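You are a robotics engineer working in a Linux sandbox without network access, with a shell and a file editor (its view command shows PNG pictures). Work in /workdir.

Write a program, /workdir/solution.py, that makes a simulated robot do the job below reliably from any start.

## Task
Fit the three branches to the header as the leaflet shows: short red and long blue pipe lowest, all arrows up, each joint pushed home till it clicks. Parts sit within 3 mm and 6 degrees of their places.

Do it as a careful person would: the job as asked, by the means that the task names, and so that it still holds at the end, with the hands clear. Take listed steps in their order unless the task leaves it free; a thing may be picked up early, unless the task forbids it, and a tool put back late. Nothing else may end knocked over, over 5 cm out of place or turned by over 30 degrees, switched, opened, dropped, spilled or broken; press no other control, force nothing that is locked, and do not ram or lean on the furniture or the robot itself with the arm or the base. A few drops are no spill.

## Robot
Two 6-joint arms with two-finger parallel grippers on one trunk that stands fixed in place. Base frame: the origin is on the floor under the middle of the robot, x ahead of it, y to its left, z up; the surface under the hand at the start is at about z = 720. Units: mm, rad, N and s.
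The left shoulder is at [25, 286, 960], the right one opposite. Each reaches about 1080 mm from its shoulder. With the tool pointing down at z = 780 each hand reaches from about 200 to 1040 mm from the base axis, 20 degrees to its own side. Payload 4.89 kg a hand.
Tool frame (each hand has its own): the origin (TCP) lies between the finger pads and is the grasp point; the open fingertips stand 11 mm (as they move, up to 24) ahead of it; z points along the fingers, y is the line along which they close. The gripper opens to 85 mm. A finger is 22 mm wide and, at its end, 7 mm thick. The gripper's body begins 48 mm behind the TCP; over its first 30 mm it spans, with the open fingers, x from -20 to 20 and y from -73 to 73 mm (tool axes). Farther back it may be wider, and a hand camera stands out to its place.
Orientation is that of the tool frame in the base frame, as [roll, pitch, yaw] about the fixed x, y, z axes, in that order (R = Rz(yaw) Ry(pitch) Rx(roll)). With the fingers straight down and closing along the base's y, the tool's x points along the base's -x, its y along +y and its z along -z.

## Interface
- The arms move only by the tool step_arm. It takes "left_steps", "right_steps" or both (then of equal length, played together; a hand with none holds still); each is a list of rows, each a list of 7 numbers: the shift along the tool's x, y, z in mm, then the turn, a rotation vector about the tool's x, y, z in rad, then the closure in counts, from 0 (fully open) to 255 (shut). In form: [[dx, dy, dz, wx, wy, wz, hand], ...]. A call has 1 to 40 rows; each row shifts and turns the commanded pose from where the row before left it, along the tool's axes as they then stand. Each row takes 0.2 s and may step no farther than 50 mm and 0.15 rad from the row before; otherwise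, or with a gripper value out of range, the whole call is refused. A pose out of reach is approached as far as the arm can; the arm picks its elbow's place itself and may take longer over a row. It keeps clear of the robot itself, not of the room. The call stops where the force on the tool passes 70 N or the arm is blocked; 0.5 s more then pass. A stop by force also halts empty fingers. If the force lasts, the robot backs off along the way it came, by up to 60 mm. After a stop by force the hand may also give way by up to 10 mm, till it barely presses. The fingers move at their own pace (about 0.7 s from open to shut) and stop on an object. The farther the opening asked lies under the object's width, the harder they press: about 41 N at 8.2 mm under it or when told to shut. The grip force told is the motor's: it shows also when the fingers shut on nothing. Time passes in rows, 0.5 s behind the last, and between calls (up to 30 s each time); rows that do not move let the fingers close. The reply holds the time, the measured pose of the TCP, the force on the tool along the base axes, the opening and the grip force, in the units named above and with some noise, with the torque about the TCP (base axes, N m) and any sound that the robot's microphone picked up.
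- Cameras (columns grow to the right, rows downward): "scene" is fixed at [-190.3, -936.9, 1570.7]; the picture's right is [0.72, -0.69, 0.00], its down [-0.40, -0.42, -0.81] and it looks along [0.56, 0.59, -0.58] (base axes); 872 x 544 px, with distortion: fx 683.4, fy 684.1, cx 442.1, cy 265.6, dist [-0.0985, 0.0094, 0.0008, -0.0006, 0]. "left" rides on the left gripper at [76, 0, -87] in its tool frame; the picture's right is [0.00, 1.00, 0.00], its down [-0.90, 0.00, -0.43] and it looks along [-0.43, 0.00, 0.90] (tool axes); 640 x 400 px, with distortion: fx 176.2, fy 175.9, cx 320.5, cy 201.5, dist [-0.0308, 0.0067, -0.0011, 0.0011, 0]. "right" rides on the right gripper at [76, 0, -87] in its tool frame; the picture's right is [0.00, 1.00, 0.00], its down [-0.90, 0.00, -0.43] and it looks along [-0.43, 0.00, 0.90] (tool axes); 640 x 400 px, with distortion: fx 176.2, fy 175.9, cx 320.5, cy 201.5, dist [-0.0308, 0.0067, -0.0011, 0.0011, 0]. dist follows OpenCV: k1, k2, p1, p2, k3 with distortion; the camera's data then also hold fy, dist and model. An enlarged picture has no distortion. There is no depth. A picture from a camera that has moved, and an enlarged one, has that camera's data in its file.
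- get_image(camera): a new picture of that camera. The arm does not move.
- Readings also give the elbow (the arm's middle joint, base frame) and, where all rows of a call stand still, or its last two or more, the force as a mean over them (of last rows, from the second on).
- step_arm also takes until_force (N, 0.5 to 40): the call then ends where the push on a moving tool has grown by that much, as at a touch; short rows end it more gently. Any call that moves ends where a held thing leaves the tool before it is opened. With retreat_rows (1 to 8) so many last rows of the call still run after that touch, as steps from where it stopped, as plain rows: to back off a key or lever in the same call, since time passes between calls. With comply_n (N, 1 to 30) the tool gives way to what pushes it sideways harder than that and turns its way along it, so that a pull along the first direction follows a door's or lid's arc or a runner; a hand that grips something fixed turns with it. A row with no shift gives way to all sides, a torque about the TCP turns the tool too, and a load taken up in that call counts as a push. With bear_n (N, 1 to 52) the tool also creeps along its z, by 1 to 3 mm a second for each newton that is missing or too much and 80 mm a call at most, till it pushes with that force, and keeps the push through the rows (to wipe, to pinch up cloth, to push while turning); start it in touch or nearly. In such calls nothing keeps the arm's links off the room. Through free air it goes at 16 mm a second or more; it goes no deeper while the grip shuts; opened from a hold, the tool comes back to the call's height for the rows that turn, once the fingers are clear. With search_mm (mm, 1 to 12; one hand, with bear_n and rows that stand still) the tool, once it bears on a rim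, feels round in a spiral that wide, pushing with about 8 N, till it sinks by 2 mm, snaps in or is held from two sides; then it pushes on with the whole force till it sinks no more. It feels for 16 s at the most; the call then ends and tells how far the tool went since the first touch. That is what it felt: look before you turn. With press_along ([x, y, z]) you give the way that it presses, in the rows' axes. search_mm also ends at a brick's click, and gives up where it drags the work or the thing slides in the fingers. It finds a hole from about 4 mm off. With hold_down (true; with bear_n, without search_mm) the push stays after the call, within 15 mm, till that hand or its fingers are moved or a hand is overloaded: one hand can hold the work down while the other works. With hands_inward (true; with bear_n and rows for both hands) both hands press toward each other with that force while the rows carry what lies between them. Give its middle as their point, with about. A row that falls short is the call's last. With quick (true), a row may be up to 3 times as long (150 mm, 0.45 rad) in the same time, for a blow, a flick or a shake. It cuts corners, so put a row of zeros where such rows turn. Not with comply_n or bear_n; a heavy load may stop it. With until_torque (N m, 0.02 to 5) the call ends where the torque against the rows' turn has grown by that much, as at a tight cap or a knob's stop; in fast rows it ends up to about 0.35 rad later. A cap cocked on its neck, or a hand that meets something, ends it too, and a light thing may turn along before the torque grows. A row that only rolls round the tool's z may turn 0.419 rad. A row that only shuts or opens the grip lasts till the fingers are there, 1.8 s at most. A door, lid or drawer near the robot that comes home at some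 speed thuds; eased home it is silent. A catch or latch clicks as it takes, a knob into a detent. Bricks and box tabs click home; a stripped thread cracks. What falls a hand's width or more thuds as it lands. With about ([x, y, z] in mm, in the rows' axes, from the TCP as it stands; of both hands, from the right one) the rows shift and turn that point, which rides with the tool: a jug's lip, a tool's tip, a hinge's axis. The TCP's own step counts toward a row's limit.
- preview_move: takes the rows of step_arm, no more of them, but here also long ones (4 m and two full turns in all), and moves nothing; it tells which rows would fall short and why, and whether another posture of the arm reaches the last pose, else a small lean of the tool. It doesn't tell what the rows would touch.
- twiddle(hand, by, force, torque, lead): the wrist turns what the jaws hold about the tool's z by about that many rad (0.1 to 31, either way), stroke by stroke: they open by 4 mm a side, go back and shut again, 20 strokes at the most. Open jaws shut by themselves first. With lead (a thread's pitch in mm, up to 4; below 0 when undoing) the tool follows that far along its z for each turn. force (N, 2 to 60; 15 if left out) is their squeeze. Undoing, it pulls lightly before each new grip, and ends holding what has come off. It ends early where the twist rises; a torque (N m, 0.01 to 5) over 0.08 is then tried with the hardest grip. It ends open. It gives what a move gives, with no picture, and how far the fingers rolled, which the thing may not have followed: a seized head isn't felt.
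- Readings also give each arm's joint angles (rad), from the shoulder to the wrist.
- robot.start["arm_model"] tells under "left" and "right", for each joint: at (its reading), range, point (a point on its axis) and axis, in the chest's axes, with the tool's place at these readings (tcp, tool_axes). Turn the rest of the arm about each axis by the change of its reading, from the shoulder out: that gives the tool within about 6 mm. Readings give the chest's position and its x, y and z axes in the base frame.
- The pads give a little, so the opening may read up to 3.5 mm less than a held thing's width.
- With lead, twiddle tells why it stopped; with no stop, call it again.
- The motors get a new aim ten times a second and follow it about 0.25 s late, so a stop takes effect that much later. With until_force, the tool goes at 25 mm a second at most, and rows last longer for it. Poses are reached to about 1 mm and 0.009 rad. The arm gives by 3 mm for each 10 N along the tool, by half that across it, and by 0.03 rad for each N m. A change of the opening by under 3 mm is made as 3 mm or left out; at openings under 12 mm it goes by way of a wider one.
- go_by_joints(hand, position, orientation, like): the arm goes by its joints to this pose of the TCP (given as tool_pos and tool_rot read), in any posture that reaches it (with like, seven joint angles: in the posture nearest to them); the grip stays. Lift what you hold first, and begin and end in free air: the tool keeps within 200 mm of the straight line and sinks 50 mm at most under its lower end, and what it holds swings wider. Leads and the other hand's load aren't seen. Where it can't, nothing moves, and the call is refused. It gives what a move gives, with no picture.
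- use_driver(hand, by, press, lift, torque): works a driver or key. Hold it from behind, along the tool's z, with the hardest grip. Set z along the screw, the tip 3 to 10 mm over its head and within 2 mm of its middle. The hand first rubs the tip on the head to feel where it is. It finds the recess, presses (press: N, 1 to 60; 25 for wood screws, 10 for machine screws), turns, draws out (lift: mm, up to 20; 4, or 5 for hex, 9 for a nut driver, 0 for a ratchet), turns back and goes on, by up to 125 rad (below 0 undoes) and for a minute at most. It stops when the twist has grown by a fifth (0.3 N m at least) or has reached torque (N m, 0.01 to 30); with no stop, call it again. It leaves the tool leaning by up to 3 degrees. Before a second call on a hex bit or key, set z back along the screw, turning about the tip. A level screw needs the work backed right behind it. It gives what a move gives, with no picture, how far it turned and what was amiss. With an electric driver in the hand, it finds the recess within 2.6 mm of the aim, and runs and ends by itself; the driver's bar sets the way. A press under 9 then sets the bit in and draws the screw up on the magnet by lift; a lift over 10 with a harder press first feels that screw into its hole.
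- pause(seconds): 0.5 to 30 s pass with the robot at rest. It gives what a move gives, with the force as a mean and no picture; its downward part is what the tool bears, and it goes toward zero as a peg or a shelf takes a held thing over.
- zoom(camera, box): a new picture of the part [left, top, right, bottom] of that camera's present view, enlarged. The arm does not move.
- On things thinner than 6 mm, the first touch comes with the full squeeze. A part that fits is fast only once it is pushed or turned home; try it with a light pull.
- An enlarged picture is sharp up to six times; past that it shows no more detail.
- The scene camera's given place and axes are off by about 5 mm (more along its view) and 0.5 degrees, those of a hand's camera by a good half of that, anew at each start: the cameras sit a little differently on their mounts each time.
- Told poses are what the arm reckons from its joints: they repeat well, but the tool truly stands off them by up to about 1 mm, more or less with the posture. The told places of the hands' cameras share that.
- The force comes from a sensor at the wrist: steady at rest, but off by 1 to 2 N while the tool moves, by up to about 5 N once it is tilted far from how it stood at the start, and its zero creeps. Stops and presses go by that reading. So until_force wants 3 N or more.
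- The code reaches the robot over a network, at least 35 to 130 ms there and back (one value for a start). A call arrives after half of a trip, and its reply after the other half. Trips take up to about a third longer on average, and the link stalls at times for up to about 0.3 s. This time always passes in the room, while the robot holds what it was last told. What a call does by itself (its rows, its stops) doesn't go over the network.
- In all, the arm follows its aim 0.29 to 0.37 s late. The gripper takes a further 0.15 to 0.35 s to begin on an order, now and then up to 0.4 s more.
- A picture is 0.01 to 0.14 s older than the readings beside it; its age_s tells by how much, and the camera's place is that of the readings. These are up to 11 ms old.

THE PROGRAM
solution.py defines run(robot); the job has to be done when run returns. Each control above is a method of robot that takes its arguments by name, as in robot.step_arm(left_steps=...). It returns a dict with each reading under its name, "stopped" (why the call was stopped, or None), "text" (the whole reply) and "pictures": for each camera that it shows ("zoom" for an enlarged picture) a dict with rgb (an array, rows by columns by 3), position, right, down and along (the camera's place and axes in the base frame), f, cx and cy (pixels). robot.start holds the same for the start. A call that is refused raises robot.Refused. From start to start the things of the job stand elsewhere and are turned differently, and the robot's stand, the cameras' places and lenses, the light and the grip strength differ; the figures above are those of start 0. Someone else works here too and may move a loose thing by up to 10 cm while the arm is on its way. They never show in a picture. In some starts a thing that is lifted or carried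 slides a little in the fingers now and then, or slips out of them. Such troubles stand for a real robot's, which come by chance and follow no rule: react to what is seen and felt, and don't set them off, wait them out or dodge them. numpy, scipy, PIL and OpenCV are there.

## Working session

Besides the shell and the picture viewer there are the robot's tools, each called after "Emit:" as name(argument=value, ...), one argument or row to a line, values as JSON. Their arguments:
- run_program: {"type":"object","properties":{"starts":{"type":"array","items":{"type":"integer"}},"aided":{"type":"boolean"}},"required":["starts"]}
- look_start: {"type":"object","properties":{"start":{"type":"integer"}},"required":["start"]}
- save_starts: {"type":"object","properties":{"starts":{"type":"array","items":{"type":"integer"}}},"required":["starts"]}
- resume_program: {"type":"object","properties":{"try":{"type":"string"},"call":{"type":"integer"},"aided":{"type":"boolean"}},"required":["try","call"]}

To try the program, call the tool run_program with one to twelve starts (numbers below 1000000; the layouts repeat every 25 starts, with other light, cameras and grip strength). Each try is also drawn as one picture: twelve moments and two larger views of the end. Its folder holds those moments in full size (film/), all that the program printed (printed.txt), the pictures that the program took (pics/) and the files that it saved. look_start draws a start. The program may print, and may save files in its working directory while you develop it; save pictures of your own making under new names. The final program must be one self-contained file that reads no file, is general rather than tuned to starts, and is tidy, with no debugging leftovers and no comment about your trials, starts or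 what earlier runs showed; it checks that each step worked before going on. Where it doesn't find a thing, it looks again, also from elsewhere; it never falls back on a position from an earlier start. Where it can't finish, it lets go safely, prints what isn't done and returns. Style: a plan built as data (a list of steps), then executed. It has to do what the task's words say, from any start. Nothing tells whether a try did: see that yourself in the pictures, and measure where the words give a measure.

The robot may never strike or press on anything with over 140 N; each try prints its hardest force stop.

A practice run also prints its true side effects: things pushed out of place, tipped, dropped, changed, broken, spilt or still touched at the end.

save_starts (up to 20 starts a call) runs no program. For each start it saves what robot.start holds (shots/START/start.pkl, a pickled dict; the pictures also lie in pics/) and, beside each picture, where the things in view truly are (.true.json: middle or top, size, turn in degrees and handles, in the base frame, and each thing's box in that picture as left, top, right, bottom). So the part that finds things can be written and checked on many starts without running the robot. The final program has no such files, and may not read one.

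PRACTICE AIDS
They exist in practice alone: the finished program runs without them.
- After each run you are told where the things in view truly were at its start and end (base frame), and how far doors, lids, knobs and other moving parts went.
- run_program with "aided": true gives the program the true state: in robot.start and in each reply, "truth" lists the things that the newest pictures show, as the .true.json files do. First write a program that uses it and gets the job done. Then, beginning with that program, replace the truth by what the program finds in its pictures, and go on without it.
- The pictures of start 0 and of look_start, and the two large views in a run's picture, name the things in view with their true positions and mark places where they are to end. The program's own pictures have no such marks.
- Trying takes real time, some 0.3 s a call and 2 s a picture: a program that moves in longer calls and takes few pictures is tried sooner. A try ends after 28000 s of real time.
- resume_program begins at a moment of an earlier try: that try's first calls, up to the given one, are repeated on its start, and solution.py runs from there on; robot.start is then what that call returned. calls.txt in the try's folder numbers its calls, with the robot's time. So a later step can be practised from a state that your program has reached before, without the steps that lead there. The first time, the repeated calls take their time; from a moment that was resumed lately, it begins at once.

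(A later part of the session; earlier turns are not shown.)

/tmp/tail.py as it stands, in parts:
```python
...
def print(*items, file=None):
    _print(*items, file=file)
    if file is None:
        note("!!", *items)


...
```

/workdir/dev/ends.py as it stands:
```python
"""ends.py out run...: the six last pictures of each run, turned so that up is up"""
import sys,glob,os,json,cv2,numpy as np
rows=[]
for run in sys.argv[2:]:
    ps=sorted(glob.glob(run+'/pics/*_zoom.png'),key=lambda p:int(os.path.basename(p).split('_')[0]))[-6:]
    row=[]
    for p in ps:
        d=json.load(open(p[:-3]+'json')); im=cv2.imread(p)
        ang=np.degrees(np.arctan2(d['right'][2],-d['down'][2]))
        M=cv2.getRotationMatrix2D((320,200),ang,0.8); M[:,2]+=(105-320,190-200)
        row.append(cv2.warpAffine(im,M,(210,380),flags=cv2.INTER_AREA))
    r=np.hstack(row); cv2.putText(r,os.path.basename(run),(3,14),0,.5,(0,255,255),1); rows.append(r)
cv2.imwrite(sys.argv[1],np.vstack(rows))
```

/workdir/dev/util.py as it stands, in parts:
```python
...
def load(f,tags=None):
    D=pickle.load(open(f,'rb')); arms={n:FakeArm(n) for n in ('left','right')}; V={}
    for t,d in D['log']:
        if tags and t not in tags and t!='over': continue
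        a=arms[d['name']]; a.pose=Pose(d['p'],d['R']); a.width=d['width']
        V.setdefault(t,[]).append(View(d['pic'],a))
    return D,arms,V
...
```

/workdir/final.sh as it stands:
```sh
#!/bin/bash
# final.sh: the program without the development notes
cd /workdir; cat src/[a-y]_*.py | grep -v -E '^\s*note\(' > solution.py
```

View /workdir/runs/035_start210/film.png

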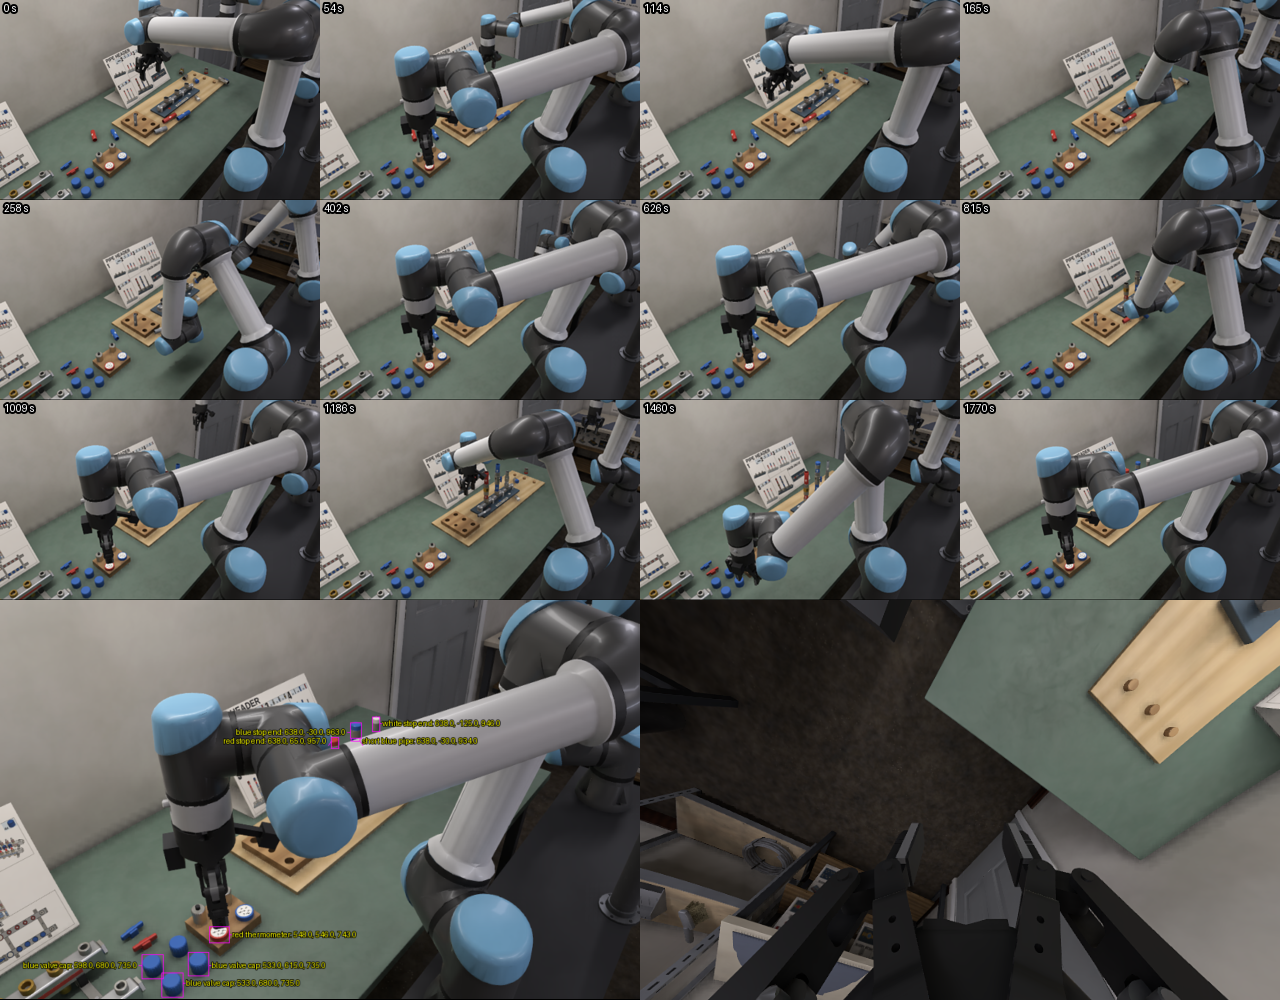

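```bash
cd /workdir; ./final.sh; python3 -c "import solution"; awk 'length>120' solution.py; wc -l solution.py; python3 -m pyflakes solution.py 2>&1 | head; grep -n -i "note\|open(\|pickle\|truth\|debug\|start 0\|trial" solution.py; cp solution.py v/final_036.py; rm -rf v/src_036; cp -r src v/src_036; sed -n 1,420p solution.py
```

```text
2214 solution.py
python3.13: No module named pyflakes
"""Fits the three branches to the pipe header, layer by layer as the leaflet shows.

Every part is found in pictures, taken with a slanted grip so that the hand can stand it up,
measured again over its joint, and pushed down until the click is heard. Units: mm, rad, N.
"""
from dataclasses import dataclass, replace
from functools import cached_property, lru_cache
from itertools import chain, islice, product

import cv2
import numpy as np
from scipy import ndimage
from scipy.spatial.transform import Rotation

UP = np.array([0.0, 0.0, 1.0])
TABLE_Z = 720.0


class Trouble(Exception):
    """A step did not work; it may be tried again."""


# ---------------------------------------------------------------- geometry

def unit(v):
    v = np.asarray(v, float)
    return v / np.linalg.norm(v, axis=-1, keepdims=True)


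def level(angle):
    """The horizontal direction at this azimuth."""
    return np.array([np.cos(angle), np.sin(angle), 0.0])


def bearing(azimuth, elevation):
    return np.cos(elevation) * level(azimuth) + np.sin(elevation) * UP


def turn(rotvec):
    return Rotation.from_rotvec(rotvec).as_matrix()


def angle_between(a, b):
    return float(np.arccos(np.clip(unit(a) @ unit(b), -1, 1)))


def axes(z, x_hint):
    """The rotation with this z axis and its x axis as near as can be to the hint."""
    z = unit(z)
    y = unit(np.cross(z, x_hint))
    return np.column_stack([np.cross(y, z), y, z])


class Pose:
    def __init__(self, p=(0, 0, 0), R=None):
        self.p = np.array(p, float)
        self.R = np.eye(3) if R is None else np.array(R, float)

    x = property(lambda self: self.R[:, 0])
    y = property(lambda self: self.R[:, 1])
    z = property(lambda self: self.R[:, 2])

    def __call__(self, points):
        return np.asarray(points, float) @ self.R.T + self.p

    def __matmul__(self, other):
        return Pose(self(other.p), self.R @ other.R)

    def inv(self):
        return Pose(-self.p @ self.R, self.R.T)

    def local(self, points):
        return (np.asarray(points, float) - self.p) @ self.R

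    def shifted(self, shift):
        return Pose(self.p + shift, self.R)

    def near(self, other, distance, angle):
        return np.linalg.norm(self.p - other.p) < distance and np.trace(self.R.T @ other.R) > 1 + 2 * np.cos(angle)

    def nudged(self, change):
        """Shifted and turned by six numbers in its own axes."""
        return self @ Pose(change[:3], turn(change[3:]))


class Solid:
    """A box (three half sizes) or a cylinder along z (radius and half length)."""

    def __init__(self, pose, half):
        self.pose, self.half = pose, np.array(half, float)
        self.reach = float(np.linalg.norm(self.half))

    def placed(self, pose):
        return Solid(pose @ self.pose, self.half)

    def distance(self, points):
        q = self.pose.local(points)
        if len(self.half) == 2:
            q = np.stack([np.hypot(q[..., 0], q[..., 1]), q[..., 2]], -1)
        q = np.abs(q) - self.half
        return np.linalg.norm(np.maximum(q, 0), axis=-1) + np.minimum(q.max(-1), 0)

    def skin(self, spacing):
        """Points on the surface."""
        lines = [np.linspace(-h, h, int(np.ceil(2 * h / spacing)) + 1) for h in self.half]
        if len(self.half) == 3:
            grid = np.stack(np.meshgrid(*lines), -1).reshape(-1, 3)
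            return self.pose(grid[np.isclose(np.abs(grid), self.half).any(1)])
        around = np.linspace(0, 2 * np.pi, 4 * max(2, int(1.8 * self.half[0] / spacing)), endpoint=False)
        return self.pose([self.half[0] * level(a) + z * UP for a in around for z in lines[1]])


def box(xs, ys, zs):
    spans = np.array([xs, ys, zs], float)
    return Solid(Pose(spans.mean(1)), np.abs(spans[:, 1] - spans[:, 0]) / 2)


def rod(a, b, radius):
    a, b = np.array(a, float), np.array(b, float)
    hint = np.eye(3)[np.argmin(np.abs(b - a))]
    return Solid(Pose((a + b) / 2, axes(b - a, hint)), (radius, np.linalg.norm(b - a) / 2))


def distances(solids, points, limit=60.0):
    """For each point the distance to the nearest solid, told up to the limit."""
    flat = points.reshape(-1, 3)
    result = np.full(len(flat), limit)
    if len(flat):
        low, high = flat.min(0), flat.max(0)
        middle, spread = (low + high) / 2, np.linalg.norm(high - low) / 2
        for solid in solids:
            if solid.distance(middle) < spread + limit:
                result = np.minimum(result, solid.distance(flat))
    return result.reshape(points.shape[:-1])


# ---------------------------------------------------------------- the kit

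# Colours as log(red / green), log(blue / green) and how far they scatter.
COLOURS = {"mat": (-0.14, -0.08, 0.045), "wood": (0.13, -0.23, 0.055), "dark wood": (0.23, -0.34, 0.07),
           "slate": (-0.11, 0.11, 0.045), "grey": (0.0, 0.01, 0.045), "red": (0.75, -0.03, 0.17),
           "blue": (-0.40, 0.52, 0.14), "brass": (0.22, -0.80, 0.15)}
VIVID = ("red", "blue", "brass")


def colour_index(name):
    """The place in COLOURS; steel and white count as grey."""
    return list(COLOURS).index(name if name in COLOURS else "grey")


class Shape:
    """A rigid thing as its solids and the edges that a camera may see on it."""

    def __init__(self):
        self.solids, self.barrels, self.edges = [], [], []

    def add_line(self, a, b, colour=None, spacing=2.5):
        count = max(2, int(np.linalg.norm(np.subtract(b, a)) / spacing))
        points = np.linspace(a, b, count + 2)[1:-1]
        self.edges.append((points, np.tile(unit(np.subtract(b, a)), (count, 1)), colour))

    def add_loop(self, corners, colour=None, spacing=2.5):
        for a, b in zip(corners, corners[1:] + corners[:1]):
            self.add_line(a, b, colour, spacing)

    def add_ring(self, middle, radius, colour=None):
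        angles = np.linspace(0, 2 * np.pi, int(2.6 * radius), endpoint=False)
        spokes = np.array([level(a) for a in angles])
        self.edges.append((middle + radius * spokes, np.cross(UP, spokes), colour))

    def add_barrel(self, foot, length, radii, colour):
        foot = np.array(foot, float)
        self.barrels.append((foot, length, radii, colour))
        self.solids.append(Solid(Pose(foot + UP * length / 2), (min(radii), length / 2)))

    def add_hexagon(self, low, high, colour):
        corners = [HEX_CORNER * level(k * np.pi / 3) for k in range(6)]
        for z in (low, high):
            self.add_loop([c + z * UP for c in corners], colour)
        for corner in corners:
            self.add_line(corner + low * UP, corner + high * UP)
        for k in range(3):
            pose = Pose(UP * (low + high) / 2, turn(UP * k * np.pi / 3))
            self.solids.append(Solid(pose, (HEX_CORNER / 2, HEX_FLAT, (high - low) / 2)))

    def outline(self, eye):
        """Points, tangents and colours of the edges that show from the eye (in the shape's frame)."""
        edges = list(self.edges)
        for foot, length, radii, colour in self.barrels:
            dx, dy, _ = eye - foot
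            if np.hypot(dx, dy) > 1.3 * max(radii):
                for side in (1, -1):
                    spoke = level(np.arctan2(dy, dx) + side * np.arccos(max(radii) / np.hypot(dx, dy)))
                    a, b = foot + radii[0] * spoke, foot + radii[1] * spoke + length * UP
                    points = np.linspace(a, b, max(1, int(length / 2)) + 2)[1:-1]
                    edges.append((points, np.tile(unit(b - a), (len(points), 1)), colour))
        points, tangents = (np.vstack([e[k] for e in edges]) for k in (0, 1))
        colours = np.concatenate([[VIVID.index(c) if c in VIVID else -1] * len(p) for p, _, c in edges])
        shown = ~hidden(points, eye, self.solids, -0.12)
        return points[shown], tangents[shown], colours[shown]

    def placed(self, pose):
        return [solid.placed(pose) for solid in self.solids]


def hidden(points, eye, solids, margin):
    """Which of the points lie behind a solid as seen from the eye."""
    steps = np.array([0.7, 2, 4, 7, 11, 16, 22, 29, 37, 46, 56, 68, 82, 98])
    rays = points[:, None] + steps[:, None] * unit(eye - points)[:, None]
    return distances(solids, rays, 5.0).min(1) < margin


HEX_FLAT, HEX_CORNER = 14.0, 16.2
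JOINT_DEPTH = 22.0
HANDLE_AT = 25.5


class Part(Shape):
    """A loose part. Its origin is its middle, z is the way that is to point up, x is to face the front.

    sections: (length, lower radius, upper radius, colour) from the bottom up; no radii for a hexagon.
    bores: inner radii at the bottom and the top. arrow: how it shows which end is up, if its shape doesn't.
    """

    def __init__(self, name, sections, bores, arrow=None, handle=False):
        super().__init__()
        self.name, self.sections, self.arrow, self.handle = name, sections, arrow, handle
        self.length = sum(s[0] for s in sections)
        self.hexagon = any(s[1] is None for s in sections)
        self.radius = max(s[1] or HEX_FLAT for s in sections)
        z = -self.length / 2
        for length, lower, upper, colour in sections:
            if lower is None:
                self.add_hexagon(z, z + length, colour)
            else:
                self.add_barrel(z * UP, length, (lower, upper), colour)
                if lower == upper:
                    self.add_ring(z * UP, lower, colour)
                    self.add_ring((z + length) * UP, upper, colour)
            z += length
        for end, bore in zip((-1, 1), bores):
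            if bore:
                self.add_ring(end * self.length / 2 * UP, bore)
        if handle:
            self.add_barrel((HANDLE_AT, 0, -15), 30, (3.9, 3.9), "blue")
            self.solids += [rod((15, 0, 0), (HANDLE_AT, 0, 0), 4.5),
                            box((HANDLE_AT - 2.5, HANDLE_AT + 2.5), (-2.7, 2.7), (-16.5, 16.5))]
        self.points, self.fine_points = (np.vstack([s.skin(spacing) for s in self.solids]) for spacing in (6, 1.5))
        half = self.length / 2
        unprinted = [z for z in np.arange(2.5 - half, half - 2, 3) if arrow != "white" or abs(z) > 9]
        self.coat = self.paint(unprinted, handle)
        self.beyond = self.paint([end * (half + z) for end in (1, -1) for z in (7, 10)], False)
        faces = (90, 270) if handle else (30, 150, 210, 330)
        self.arrow_angles = np.radians(faces if self.hexagon else range(0, 360, 5))

    def paint(self, heights, handle):
        """Points on the part's side at these heights, their normals, their colours' index and whether they mirror."""
        spots = [(self.radius_at(z) * level(a) + z * UP, level(a), self.section_at(z)[3])
                 for z in heights for a in np.arange(0, 2 * np.pi, np.pi / 12)]
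        if handle:
            spots += [((HANDLE_AT, 0, z) + 2.5 * level(a), level(a), "blue")
                      for z in range(-12, 13, 3) for a in np.arange(0, 2 * np.pi, np.pi / 4)]
        points, normals, colours = zip(*spots)
        indices = [colour_index(colour) for colour in colours]
        return np.array(points), np.array(normals), np.array(indices), np.equal(colours, "steel")

    def section_at(self, z):
        ends = np.cumsum([s[0] for s in self.sections]) - self.length / 2
        return self.sections[min(int(np.searchsorted(ends, z)), len(ends) - 1)]

    def radius_at(self, z):
        section = self.section_at(z)
        return HEX_FLAT if section[1] is None else (section[1] + section[2]) / 2


def pipe(name, length, radius, colour):
    return Part(name, [(length, radius, radius, colour)], (radius - 2.2,) * 2, arrow="white")


def stop_end(name, radius, colour):
    sections = [(22, radius, radius, "steel"), (12, radius - 0.2, radius - 0.2, colour),
                (2, radius - 0.2, radius - 2.2, colour)]
    return Part(name, sections, (radius - 2.1, 0))


def valve(name, body, colour, handle):
    socket = (22, 13.5, 13.5, "steel")
    return Part(name, [socket, (body, None, None, colour), socket], (11.4, 11.4), "black", handle)


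PARTS = {part.name: part for part in (
    pipe("short red pipe", 66, 11, "red"), pipe("long red pipe", 88, 11, "red"),
    pipe("short blue pipe", 66, 11, "blue"), pipe("long blue pipe", 88, 11, "blue"),
    pipe("thick grey pipe", 66, 11, "grey"), pipe("thin grey pipe", 88, 7.5, "grey"),
    valve("check valve", 24, "brass", False), valve("ball valve", 30, "steel", True),
    Part("reducer", [(22, 13.5, 13.5, "steel"), (4, 13.1, 12.9, "steel"), (9, 12.9, 9.7, "steel"),
                     (22, 10, 10, "steel")], (11.4, 7.9)),
    stop_end("red stop end", 13.5, "red"), stop_end("blue stop end", 13.5, "blue"),
    stop_end("white stop end", 10, "white"))}

# The kit's frame lies on the table under the header's middle: x to the back, y toward the red branch.
BRANCH_Y = {"red": 95.0, "blue": 0.0, "white": -95.0}
BRANCHES = {"red": ("short red pipe", "check valve", "long red pipe", "red stop end"),
            "blue": ("long blue pipe", "ball valve", "short blue pipe", "blue stop end"),
            "white": ("thick grey pipe", "reducer", "thin grey pipe", "white stop end")}
BOARD_TOP, STAND_TOP, RACK_TOP, RIM = 12.0, 24.0, 34.0, 84.0
TABLE = box((-2000, 2000), (-2000, 2000), (-80, 0))
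BOARD = box((-120, 140), (-370, 370), (-20, BOARD_TOP))
STAND = box((-50, 50), (-170, 170), (0, STAND_TOP))
RACK = box((-74, 94), (236, 344), (0, RACK_TOP))
LABELS = [box((-47, -33), (-56, 56), (STAND_TOP, STAND_TOP + 0.6))] + [
    rod((-24, y, STAND_TOP), (-24, y, STAND_TOP + 0.6), 7) for y in BRANCH_Y.values()]
RACK_HOLES = [np.array([x, y, 16.0]) for x in (-50, 10, 70) for y in (260, 320)]
PEGS = [rod((x, -320, 0), (x, -320, 24.5), 9) for x in (-65, 10, 85)]
MAIN_PIPE = [rod((0, -165, 48), (0, 165, 48), 14)] + [
    box((-17, 17), (y - 7, y + 7), (STAND_TOP, 58)) for y in (-145, -47.5, 47.5, 145)]


def with_socket(shape, rim):
    shape.add_barrel(rim - JOINT_DEPTH * UP, JOINT_DEPTH, (13.5, 13.5), "steel")
    shape.add_ring(rim, 13.5)
    shape.add_ring(rim - 0.4 * UP, 11.55)
    return shape


def header_shape():
    shape = Shape()
    shape.solids += MAIN_PIPE
    for colour, y in BRANCH_Y.items():
        with_socket(shape, np.array([0, y, RIM]))
        shape.add_ring((-24, y, STAND_TOP + 0.6), 8, colour)
    return shape


HEADER, SOCKET = header_shape(), with_socket(Shape(), np.zeros(3))
LEAFLET_WIDTH, LEAFLET_DEPTH, LEAFLET_HEIGHT = 420.0, 193.0, 265.0


def ground(points):
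    """The height of the table or the kit's flat pieces under these points of the kit's frame."""
    height = np.zeros(points.shape[:-1])
    for solid in (BOARD, STAND, RACK):
        height[(np.abs(points - solid.pose.p) < solid.half)[..., :2].all(-1)] = solid.pose.p[2] + solid.half[2]
    return height


def leaflet_solid(foot):
    """The leaning card, from the pose of the middle of its front edge."""
    lean = Pose(R=turn([0, np.arctan2(LEAFLET_DEPTH, LEAFLET_HEIGHT), 0]))
    span = LEAFLET_WIDTH / 2 + 8
    return box((-3, 140), (-span, span), (-5, np.hypot(LEAFLET_DEPTH, LEAFLET_HEIGHT) + 5)).placed(foot @ lean)


def seat_of(branch, layer):
    """The place of a branch's part in the kit's frame."""
    lengths = [PARTS[name].length for name in BRANCHES[branch][:layer + 1]]
    return Pose((0, BRANCH_Y[branch], RIM + sum(lengths) - JOINT_DEPTH * len(lengths) - lengths[-1] / 2))


def place_of(part):
    """The part's branch and its layer in it."""
    return next((branch, names.index(part.name)) for branch, names in BRANCHES.items() if part.name in names)


# ---------------------------------------------------------------- the robot

CAMERA_AT = np.array([76.0, 0.0, -87.0])
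CAMERA_AXES = np.array([[0, 1, 0], [-0.903, 0, -0.43], [-0.43, 0, 0.903]])
UPPER_ARM, FOREARM, WRIST_OFFSET, WRIST_LINK, TOOL_LENGTH = 425.0, 392.0, 134.0, 100.0, 242.0
MAX_TWIST = 2.98
PLINTH = box((-300, 164), (-420, 420), (0, 801))
TRUNK = [box((-300, 135), (-230, 230), (0, 990))] + [rod((25, y, 700), (25, y, 1060), 95) for y in (286, -286)]


def fingertip(width):
    """How far the fingertips stand ahead of the TCP at this opening."""
    return float(np.sqrt(57.15 ** 2 - (width / 2 - 5) ** 2) - 32.4)


def finger_solids(width):
    half, tip = width / 2, fingertip(width)
    return [solid for side in (1, -1) for solid in (
        box((-11, 11), (side * half, side * (half + 7)), (tip - 38, tip)),
        box((-10, 10), (side * (half + 7), side * (half + 13)), (tip - 38, tip - 6)))]


def knuckle_solids(width):
    half, tip = width / 2, fingertip(width)
    return [solid for side in (1, -1) for solid in (
        box((-19, 19), (side * (half + 2), side * (half + 16)), (tip - 60, tip - 38)),
        box((-14, 14), (side * (half + 16), side * (half + 33)), (tip - 60, tip - 42)),
        box((-20, 20), (0, side * (62 + width / 7)), (-92, -46)))]


def jaw_solids(width):
    """The pieces of the hand that its own camera sees."""
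    return finger_solids(width) + knuckle_solids(width)


def palm_solids(width):
    """The hand without its fingers."""
    camera = Solid(Pose((84, 0, -98), turn([0, -0.44, 0])), (14, 14, 14))
    return knuckle_solids(width) + [camera, rod((38, 0, -120), (75, 0, -103), 7), rod((0, 0, -96), (0, 0, -200), 40),
                                    box((-56, -26), (-19, 19), (-120, -80))]


@lru_cache(maxsize=None)
def finger_points(width):
    return np.vstack([s.skin(3.7) for s in finger_solids(width)])


@lru_cache(maxsize=None)
def hand_points(width, fingers):
    return np.vstack([s.skin(12) for s in (finger_solids(width) if fingers else []) + palm_solids(width)])


class Arm:
    """One arm: its posture for a tool pose, its readings and its moves."""

    def __init__(self, robot, name):
```

Emit:
run_program(
  starts=[12,13,14,15],
)

```text
start 12: the program ran to its end; ended at 1420 s after 811 calls; force stops 0; side effects: none; picture: runs/036_start12/film.png
truly, at the start (base frame, mm): short red pipe middle [607.0, 462.0, 738.0], turned 138.0 degrees; check valve middle [651.0, -273.0, 746.0], turned 176.0 degrees; long red pipe middle [814.0, 348.0, 743.0], turned -12.0 degrees; red stop end middle [580.0, -229.0, 746.0], turned -91.0 degrees; long blue pipe middle [585.0, 122.0, 743.0], turned -92.0 degrees; ball valve middle [543.0, -59.0, 739.0], turned -160.0 degrees; short blue pipe middle [579.0, 167.0, 743.0], turned -77.0 degrees; blue stop end middle [642.0, -137.0, 746.0], turned 127.0 degrees; thick grey pipe middle [805.0, 420.0, 743.0], turned -11.0 degrees; pipe reducer middle [786.0, -173.0, 745.0], turned 156.0 degrees; thin grey pipe middle [698.0, 390.0, 780.0], turned -90.0 degrees; white stop end middle [613.0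, -8.0, 742.0], turned 180.0 degrees; header stand middle [688.0, 70.0, 768.0], turned -90.0 degrees; header kit board middle [698.0, 70.0, 737.0], turned -90.0 degrees; blue thermometer middle [598.0, 574.0, 743.0], turned -90.0 degrees; air vent middle [660.0, 574.0, 762.0], turned -90.0 degrees
truly, at the end (base frame, mm): short red pipe middle [688.0, 165.0, 815.0], turned 156.0 degrees; check valve middle [688.0, 165.0, 860.0], turned 90.0 degrees; long red pipe middle [688.0, 165.0, 917.0], turned 132.0 degrees; red stop end middle [688.0, 165.0, 957.0], turned 113.0 degrees; long blue pipe middle [688.0, 70.0, 826.0], turned 158.0 degrees; ball valve middle [682.0, 70.0, 885.0], turned -90.0 degrees; short blue pipe middle [688.0, 70.0, 934.0], turned 163.0 degrees; blue stop end middle [688.0, 70.0, 963.0], turned -115.0 degrees; thick grey pipe middle [688.0, -25.0, 815.0], turned -168.0 degrees; pipe reducer middle [688.0, -25.0, 855.0], turned -179.0 degrees; thin grey pipe middle [688.0, -25.0, 906.0], turned 14.0 degrees; white stop end middle [688.0, -25.0, 946.0], turned -138.0 degrees; red thermometer middle [598.0, 646.0, 743.0], turned -90.0 degrees; blue thermometer middle [598.0, 574.0, 743.0], turned -90.0 degrees; blue valve cap middle [583.0, 715.0, 735.0], turned -90.0 degrees; blue valve cap middle [583.0, 780.0, 735.0], turned -90.0 degrees
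fit the ball valve to the blue branch: the ball valve does not sit well in the fingers
fit the blue stop end to the blue branch: the part slipped out of the right hand
All three branches are fitted.

start 13: the program ran to its end; ended at 1364 s after 768 calls; force stops 0; side effects: none; picture: runs/036_start13/film.png
truly, at the start (base frame, mm): short red pipe middle [592.0, -5.0, 743.0], turned 177.0 degrees; check valve middle [671.0, -308.0, 746.0], turned -177.0 degrees; long red pipe middle [656.0, 367.0, 731.0], turned 125.0 degrees; red stop end middle [695.0, -369.0, 746.0], turned -110.0 degrees; long blue pipe middle [760.0, 136.0, 743.0], turned 103.0 degrees; ball valve middle [623.0, -448.0, 746.0], turned -60.0 degrees; short blue pipe middle [812.0, 297.0, 741.0], turned 122.0 degrees; blue stop end middle [594.0, -356.0, 746.0], turned -138.0 degrees; thick grey pipe middle [594.0, 47.0, 743.0], turned -98.0 degrees; pipe reducer middle [820.0, -358.0, 745.0], turned -65.0 degrees; thin grey pipe middle [698.0, 240.0, 780.0], turned -90.0 degrees; white stop end middle [578.0, -198.0, 742.0], turned -115.0 degrees; header stand middle [688.0, -80.0, 768.0], turned -90.0 degrees; header kit board middle [698.0, -80.0, 737.0], turned -90.0 degrees; blue thermometer middle [598.0, 424.0, 743.0], turned -90.0 degrees; air vent middle [660.0, 424.0, 762.0], turned -90.0 degrees
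truly, at the end (base frame, mm): short red pipe middle [688.0, 15.0, 815.0], turned -159.0 degrees; check valve middle [688.0, 15.0, 860.0], turned 89.0 degrees; long red pipe middle [688.0, 15.0, 917.0], turned 156.0 degrees; red stop end middle [688.0, 15.0, 957.0], turned 159.0 degrees; long blue pipe middle [688.0, -80.0, 826.0], turned 142.0 degrees; ball valve middle [682.0, -80.0, 885.0], turned -90.0 degrees; short blue pipe middle [688.0, -80.0, 934.0], turned 132.0 degrees; blue stop end middle [688.0, -80.0, 963.0], turned -166.0 degrees; thick grey pipe middle [688.0, -175.0, 815.0], turned -157.0 degrees; pipe reducer middle [688.0, -175.0, 855.0], turned -148.0 degrees; thin grey pipe middle [688.0, -175.0, 906.0], turned 31.0 degrees; white stop end middle [688.0, -175.0, 946.0], turned -152.0 degrees; blue valve cap middle [583.0, 630.0, 735.0], turned -90.0 degrees; blue valve cap middle [583.0, 565.0, 735.0], turned -90.0 degrees; red thermometer middle [598.0, 496.0, 743.0], turned -90.0 degrees; blue valve cap middle [648.0, 630.0, 735.0], turned -90.0 degrees
All three branches are fitted.

start 14: the program ran to its end; ended at 1297 s after 766 calls; force stops 0; side effects: none; picture: runs/036_start14/film.png
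truly, at the start (base frame, mm): short red pipe middle [758.0, 363.0, 743.0], turned -5.0 degrees; check valve middle [761.0, -347.0, 746.0], turned -76.0 degrees; long red pipe middle [786.0, 265.0, 741.0], turned -44.0 degrees; red stop end middle [812.0, -295.0, 734.0], turned 7.0 degrees; long blue pipe middle [544.0, 343.0, 743.0], turned 168.0 degrees; ball valve middle [704.0, -275.0, 746.0], turned 7.0 degrees; short blue pipe middle [541.0, 263.0, 743.0], turned -154.0 degrees; blue stop end middle [487.0, -74.0, 733.0], turned -97.0 degrees; thick grey pipe middle [544.0, 205.0, 743.0], turned 30.0 degrees; pipe reducer middle [549.0, -176.0, 745.0], turned 147.0 degrees; thin grey pipe middle [648.0, 340.0, 780.0], turned -90.0 degrees; white stop end middle [478.0, -179.0, 730.0], turned 113.0 degrees; header stand middle [638.0, 20.0, 768.0], turned -90.0 degrees; air vent middle [610.0, 524.0, 762.0], turned -90.0 degrees; blue thermometer middle [548.0, 524.0, 743.0], turned -90.0 degrees; header kit board middle [648.0, 20.0, 737.0], turned -90.0 degrees
truly, at the end (base frame, mm): short red pipe middle [638.0, 115.0, 815.0], turned 160.0 degrees; check valve middle [638.0, 115.0, 860.0], turned -90.0 degrees; long red pipe middle [638.0, 115.0, 917.0], turned 134.0 degrees; red stop end middle [638.0, 115.0, 957.0], turned -36.0 degrees; long blue pipe middle [638.0, 20.0, 826.0], turned 134.0 degrees; ball valve middle [632.0, 20.0, 885.0], turned -90.0 degrees; short blue pipe middle [638.0, 20.0, 934.0], turned -131.0 degrees; blue stop end middle [638.0, 20.0, 963.0], turned -135.0 degrees; thick grey pipe middle [638.0, -75.0, 815.0], turned 147.0 degrees; pipe reducer middle [638.0, -75.0, 855.0], turned -129.0 degrees; thin grey pipe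 middle [638.0, -75.0, 906.0], turned 15.0 degrees; white stop end middle [638.0, -75.0, 946.0], turned -155.0 degrees; red thermometer middle [548.0, 596.0, 743.0], turned -90.0 degrees; blue valve cap middle [533.0, 665.0, 735.0], turned -90.0 degrees; blue valve cap middle [533.0, 730.0, 735.0], turned -90.0 degrees; blue thermometer middle [548.0, 524.0, 743.0], turned -90.0 degrees
fit the reducer to the white branch: the part slipped out of the right hand
All three branches are fitted.

start 15: the program ran to its end; ended at 5023 s after 3856 calls; force stops 0; side effects: none; picture: runs/036_start15/film.png
truly, at the start (base frame, mm): short red pipe middle [541.0, 460.0, 731.0], turned -93.0 degrees; check valve middle [577.0, -330.0, 746.0], turned 175.0 degrees; long red pipe middle [464.0, 167.0, 743.0], turned 12.0 degrees; red stop end middle [370.0, -74.0, 734.0], turned 139.0 degrees; long blue pipe middle [434.0, 363.0, 743.0], turned -50.0 degrees; ball valve middle [723.0, -388.0, 734.0], turned 123.0 degrees; short blue pipe middle [716.0, 294.0, 731.0], turned -1.0 degrees; blue stop end middle [781.0, -288.0, 734.0], turned -54.0 degrees; thick grey pipe middle [421.0, 219.0, 743.0], turned -84.0 degrees; pipe reducer middle [516.0, -252.0, 745.0], turned -27.0 degrees; thin grey pipe middle [548.0, 340.0, 780.0], turned -90.0 degrees; white stop end middle [665.0, -288.0, 742.0], turned -58.0 degrees; leaflet middle [820.0, 9.0, 853.0], turned -92.0 degrees; header stand middle [538.0, 20.0, 768.0], turned -90.0 degrees; header kit board middle [548.0, 20.0, 737.0], turned -90.0 degrees; air vent middle [510.0, 524.0, 762.0], turned -90.0 degrees
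truly, at the end (base frame, mm): short red pipe middle [538.0, 115.0, 815.0], turned -169.0 degrees; check valve middle [538.0, 115.0, 860.0], turned 89.0 degrees; long red pipe middle [538.0, 115.0, 917.0], turned 166.0 degrees; red stop end middle [538.0, 115.0, 957.0], turned 80.0 degrees; long blue pipe middle [538.0, 20.0, 826.0], turned 154.0 degrees; ball valve middle [532.0, 20.0, 885.0], turned -92.0 degrees; short blue pipe middle [538.0, 20.0, 934.0], turned 4.0 degrees; blue stop end middle [538.0, 20.0, 963.0], turned 108.0 degrees; thick grey pipe middle [538.0, -75.0, 815.0], turned 168.0 degrees; pipe reducer middle [538.0, -75.0, 855.0], turned -171.0 degrees; thin grey pipe middle [538.0, -75.0, 906.0], turned 32.0 degrees; white stop end middle [170.0, -152.0, 738.0], turned -108.0 degrees; red thermometer middle [448.0, 596.0, 743.0], turned -90.0 degrees; blue valve cap middle [433.0, 665.0, 735.0], turned -90.0 degrees; air vent middle [510.0, 596.0, 762.0], turned -90.0 degrees; blue valve cap middle [433.0, 730.0, 735.0], turned -90.0 degrees
fit the thick grey pipe to the white branch: the part slipped out of the right hand
fit the white stop end to the white branch: the part slipped out of the right hand
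fit the white stop end to the white branch: the part slipped out of the right hand
fit the white stop end to the white branch: the white stop end is not in sight
fit the white stop end to the white branch: there is no way to get at the white stop end
fit the white stop end to the white branch: the white stop end is not in sight
fit the white stop end to the white branch: the white stop end is not in sight
fit the white stop end to the white branch: there is no way to get at the white stop end
fit the white stop end to the white branch: the white stop end is not in sight
fit the white stop end to the white branch: the white stop end is not in sight
fit the white stop end to the white branch: there is no way to get at the white stop end
Not done: fit the white stop end to the white branch; check the red branch; check the blue branch; check the white branch
```

```bash
cd /workdir; python3 dev/ends.py /tmp/e.png runs/036_start12 runs/036_start13 runs/036_start14; ls runs/036_start15/pics | wc -l; ls runs/036_start15/film; cat dev/pics_at.py; cat dev/util.py
```

```text
1658
00_0s.png
01_87s.png
02_196s.png
03_512s.png
04_901s.png
05_1261s.png
06_1723s.png
07_2349s.png
08_3046s.png
09_3741s.png
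10_4370s.png
11_5023s.png
import sys,glob,re,json,os
run,t0,t1=sys.argv[1],float(sys.argv[2]),float(sys.argv[3])
z=[l.split() for l in open(run+'/calls.txt') if l.strip().endswith('zoom')]
pics=sorted(glob.glob(run+'/pics/*_zoom.png'),key=lambda p:int(os.path.basename(p).split('_')[0]))
print(len(z),len(pics),file=sys.stderr)
for l,p in zip(z,pics):
    if t0<=float(l[1])<=t1: print(p)
import sys; sys.path.insert(0,'/workdir')
import pickle,glob,time,numpy as np,cv2
from core import *
np.set_printoptions(precision=2,suppress=True,linewidth=200)
class FakeArm:
    def jaws(s): return [q.placed(s.pose) for q in jaw_solids(s.width)]
    def __init__(s,name): s.name=name; s.mount=Pose(); s.cast=None
def load(f,tags=None):
    D=pickle.load(open(f,'rb')); arms={n:FakeArm(n) for n in ('left','right')}; V={}
    for t,d in D['log']:
        if tags and t not in tags and t!='over': continue
        a=arms[d['name']]; a.pose=Pose(d['p'],d['R']); a.width=d['width']
        V.setdefault(t,[]).append(View(d['pic'],a))
    return D,arms,V
FILES=sorted(glob.glob('/workdir/runs/01[01]*/data.pkl'))
def overlay(view,items,scale=1,crop=None,text=''):
    im=np.clip(view.rgb,0,255).astype(np.uint8)[...,::-1].copy()
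    im=cv2.resize(im,None,fx=scale,fy=scale,interpolation=cv2.INTER_CUBIC)
    alluv=[]
    for shape,pose in items:
        P,T,C=shape.outline(pose.local(view.camera.p)); uv=(view.project(pose(P))+.5)*scale-.5; alluv.append(uv)
        for u,v in uv:
            if abs(u)<1e4 and abs(v)<1e4: cv2.circle(im,(int(u*16),int(v*16)),14,(0,255,255),-1,cv2.LINE_AA,4)
    if crop:
        c=(alluv[0].min(0)+alluv[0].max(0))/2; im=cv2.getRectSubPix(im,crop,tuple(map(float,np.round(c))))
    cv2.putText(im,text,(2,12),0,.42,(0,255,0),1)
    return im
def sheet(ims,cols,f='/workdir/v/a.png'):
    h=max(i.shape[0] for i in ims); w=max(i.shape[1] for i in ims)
    ims=[np.pad(i,((0,h-i.shape[0]),(0,w-i.shape[1]),(0,0))) for i in ims]
    while len(ims)%cols: ims.append(ims[0]*0)
    cv2.imwrite(f,np.vstack([np.hstack(ims[i:i+cols]) for i in range(0,len(ims),cols)]))
import core
core.note=lambda *a:print(*[np.round(v,2) if isinstance(v,(float,np.ndarray,np.floating)) else v for v in a])
def state(f):
    class U(pickle.Unpickler):
        def persistent_load(s,i): return PARTS[i[5:]] if i.startswith('part:') else getattr(core,i)
    c,d=U(open(f,'rb')).load(); F=Fitter.__new__(Fitter); F.__dict__.update(d)
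    for a in F.arms: a.can_follow=lambda p:True
    return F
def views_of(F,run,lo,hi):
    """the zoom pictures of a run between two call numbers"""
    import json
    calls={int(l.split()[0]):float(l.split()[1]) for l in open(run+'/calls.txt')}
    V=[]; C=Pose(CAMERA_AT,axes(CAMERA_AXES[2],CAMERA_AXES[0]))
    for f in sorted(glob.glob(run+'/pics/*_zoom.json'),key=lambda f:int(f.split('/')[-1].split('_')[0])):
        n=int(f.split('/')[-1].split('_')[0])
        if not lo<=calls.get(n,-1)<=hi: continue
        pic=json.load(open(f)); pic['rgb']=cv2.imread(f[:-4]+'png')[...,::-1]
        tool=Pose(pic['position'],axes(pic['along'],pic['right']))@C.inv()
        real=F.arms[0] if F.kit.local(pic['position'])[1]>0 else F.arms[1]
        a=FakeArm(real.name); a.mount=real.mount; a.cast=real.cast; a.pose=tool; a.width=60
        v=View(pic,a); v.n=n; v.t=calls[n]; V.append(v)
    return V
```

View /tmp/e.png

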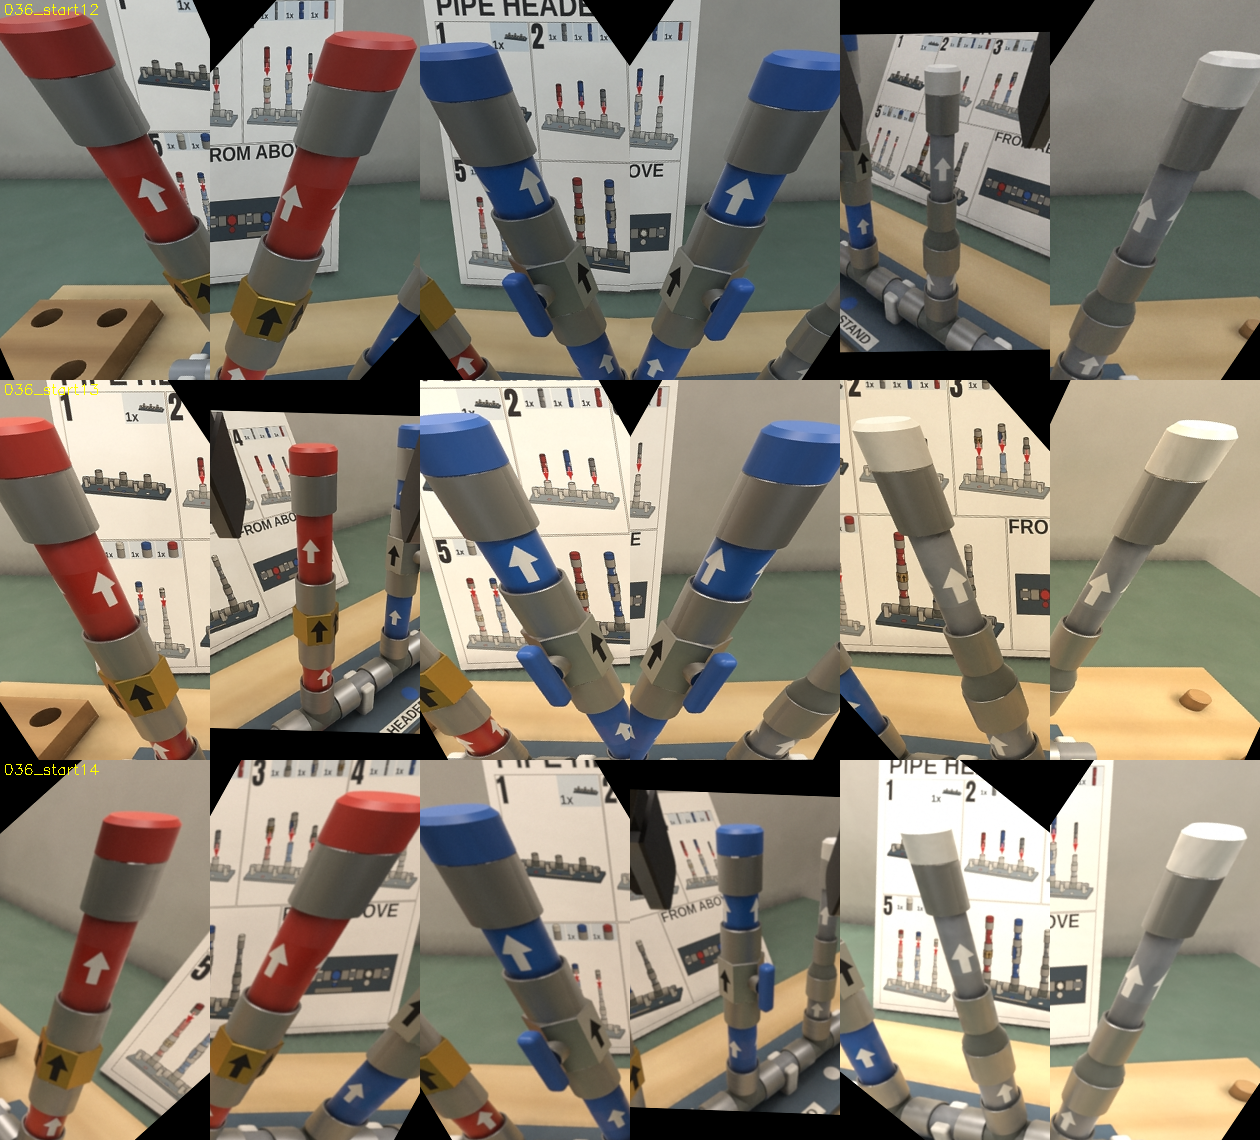

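View /workdir/runs/036_start15/film.png

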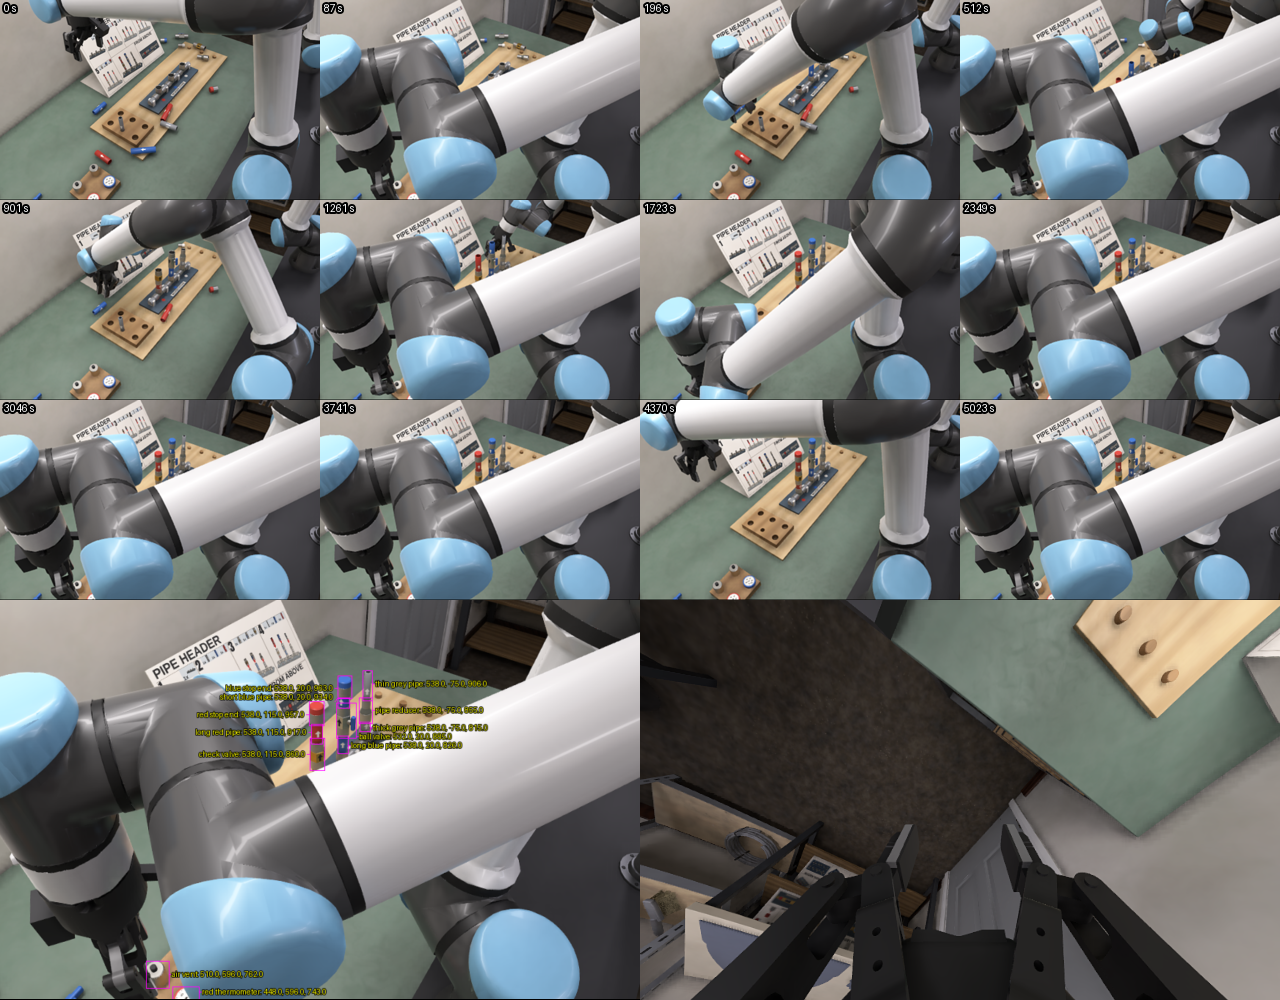

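```bash
cd /workdir && for r in 12 13 14 15; do ls -l --time-style=full-iso runs/036_start$r/pics | sed -n '2p;$p' | cut -c30-; ls -ld --time-style=full-iso runs/036_start$r/film.png | cut -c30-; done; cat > /tmp/see.py <<'EOF'
import sys,glob,json,numpy as np,cv2
run=sys.argv[1]; P=np.array(eval(sys.argv[2]),float); t0=float(sys.argv[3]); t1=float(sys.argv[4])
calls={int(l.split()[0]):float(l.split()[1]) for l in open(run+'/calls.txt')}
out=[]
for f in sorted(glob.glob(run+'/pics/*.json'),key=lambda f:int(f.split('/')[-1].split('_')[0])):
    n=int(f.split('/')[-1].split('_')[0])
    if not t0<=calls.get(n,-1)<=t1 or 'true' in f: continue
    j=json.load(open(f)); d=P-j['position']; z=d@j['along']
    if z<=0: continue
    u=j['cx']+j['f']*(d@j['right'])/z; v=j['cy']+j['f']*(d@j['down'])/z
    im=cv2.imread(f[:-4]+'png')
    if 5<u<im.shape[1]-5 and 5<v<im.shape[0]-5:
        out.append((n,calls[n],np.linalg.norm(d),j['f']/z,f,u,v,j['position']))
print(len(out))
for o in out[:60]: print(o[0],o[1],round(o[2]),round(o[3],2),o[4].split('/')[-1],np.round(o[7]))
ims=[]
for o in sorted(out,key=lambda o:-o[3])[:12]:
    im=cv2.imread(o[4][:-4]+'png'); cv2.circle(im,(int(o[5]),int(o[6])),int(30*o[3]),(0,255,255),1)
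    im=cv2.resize(im,(420,int(420*im.shape[0]/im.shape[1]))); cv2.putText(im,str(o[:2]),(2,12),0,.45,(0,255,0),1); ims.append(im)
h=max(i.shape[0] for i in ims); ims=[np.pad(i,((0,h-i.shape[0]),(0,0),(0,0))) for i in ims]
while len(ims)%3: ims.append(ims[0]*0)
cv2.imwrite('/tmp/see.png',np.vstack([np.hstack(ims[i:i+3]) for i in range(0,len(ims),3)]))
EOF
cp /tmp/see.py dev/see.py; python3 dev/see.py runs/036_start15 "[170,-152,738]" 1300 2400
```

```text
69 1970-01-01 00:00:00.000000000 +0000 000_left.json
10 1970-01-01 00:00:00.000000000 +0000 866_zoom.png
040 1970-01-01 00:00:00.000000000 +0000 runs/036_start12/film.png
73 1970-01-01 00:00:00.000000000 +0000 000_left.json
89 1970-01-01 00:00:00.000000000 +0000 822_zoom.png
742 1970-01-01 00:00:00.000000000 +0000 runs/036_start13/film.png
74 1970-01-01 00:00:00.000000000 +0000 000_left.json
92 1970-01-01 00:00:00.000000000 +0000 820_zoom.png
649 1970-01-01 00:00:00.000000000 +0000 runs/036_start14/film.png
72 1970-01-01 00:00:00.000000000 +0000 000_left.json
35 1970-01-01 00:00:00.000000000 +0000 999_zoom.png
783 1970-01-01 00:00:00.000000000 +0000 runs/036_start15/film.png
10
996 1813.3 462 1.22 996_zoom.json [ 247.   84. 1127.]
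1022 1826.1 412 1.22 1022_zoom.json [ 245.  -38. 1126.]
1025 1827.8 430 1.26 1025_zoom.json [ 274. -308. 1125.]
1181 1974.9 461 1.21 1181_zoom.json [ 247.   84. 1127.]
1223 2013.0 411 1.22 1223_zoom.json [ 246.  -38. 1125.]
1226 2019.9 431 1.25 1226_zoom.json [ 274. -308. 1126.]
1406 2234.5 461 1.21 1406_zoom.json [ 248.   83. 1126.]
1432 2246.1 410 1.22 1432_zoom.json [ 245.  -38. 1125.]
1435 2251.6 430 1.26 1435_zoom.json [ 273. -308. 1125.]
1559 2368.6 460 1.22 1559_zoom.json [ 247.   82. 1126.]
```

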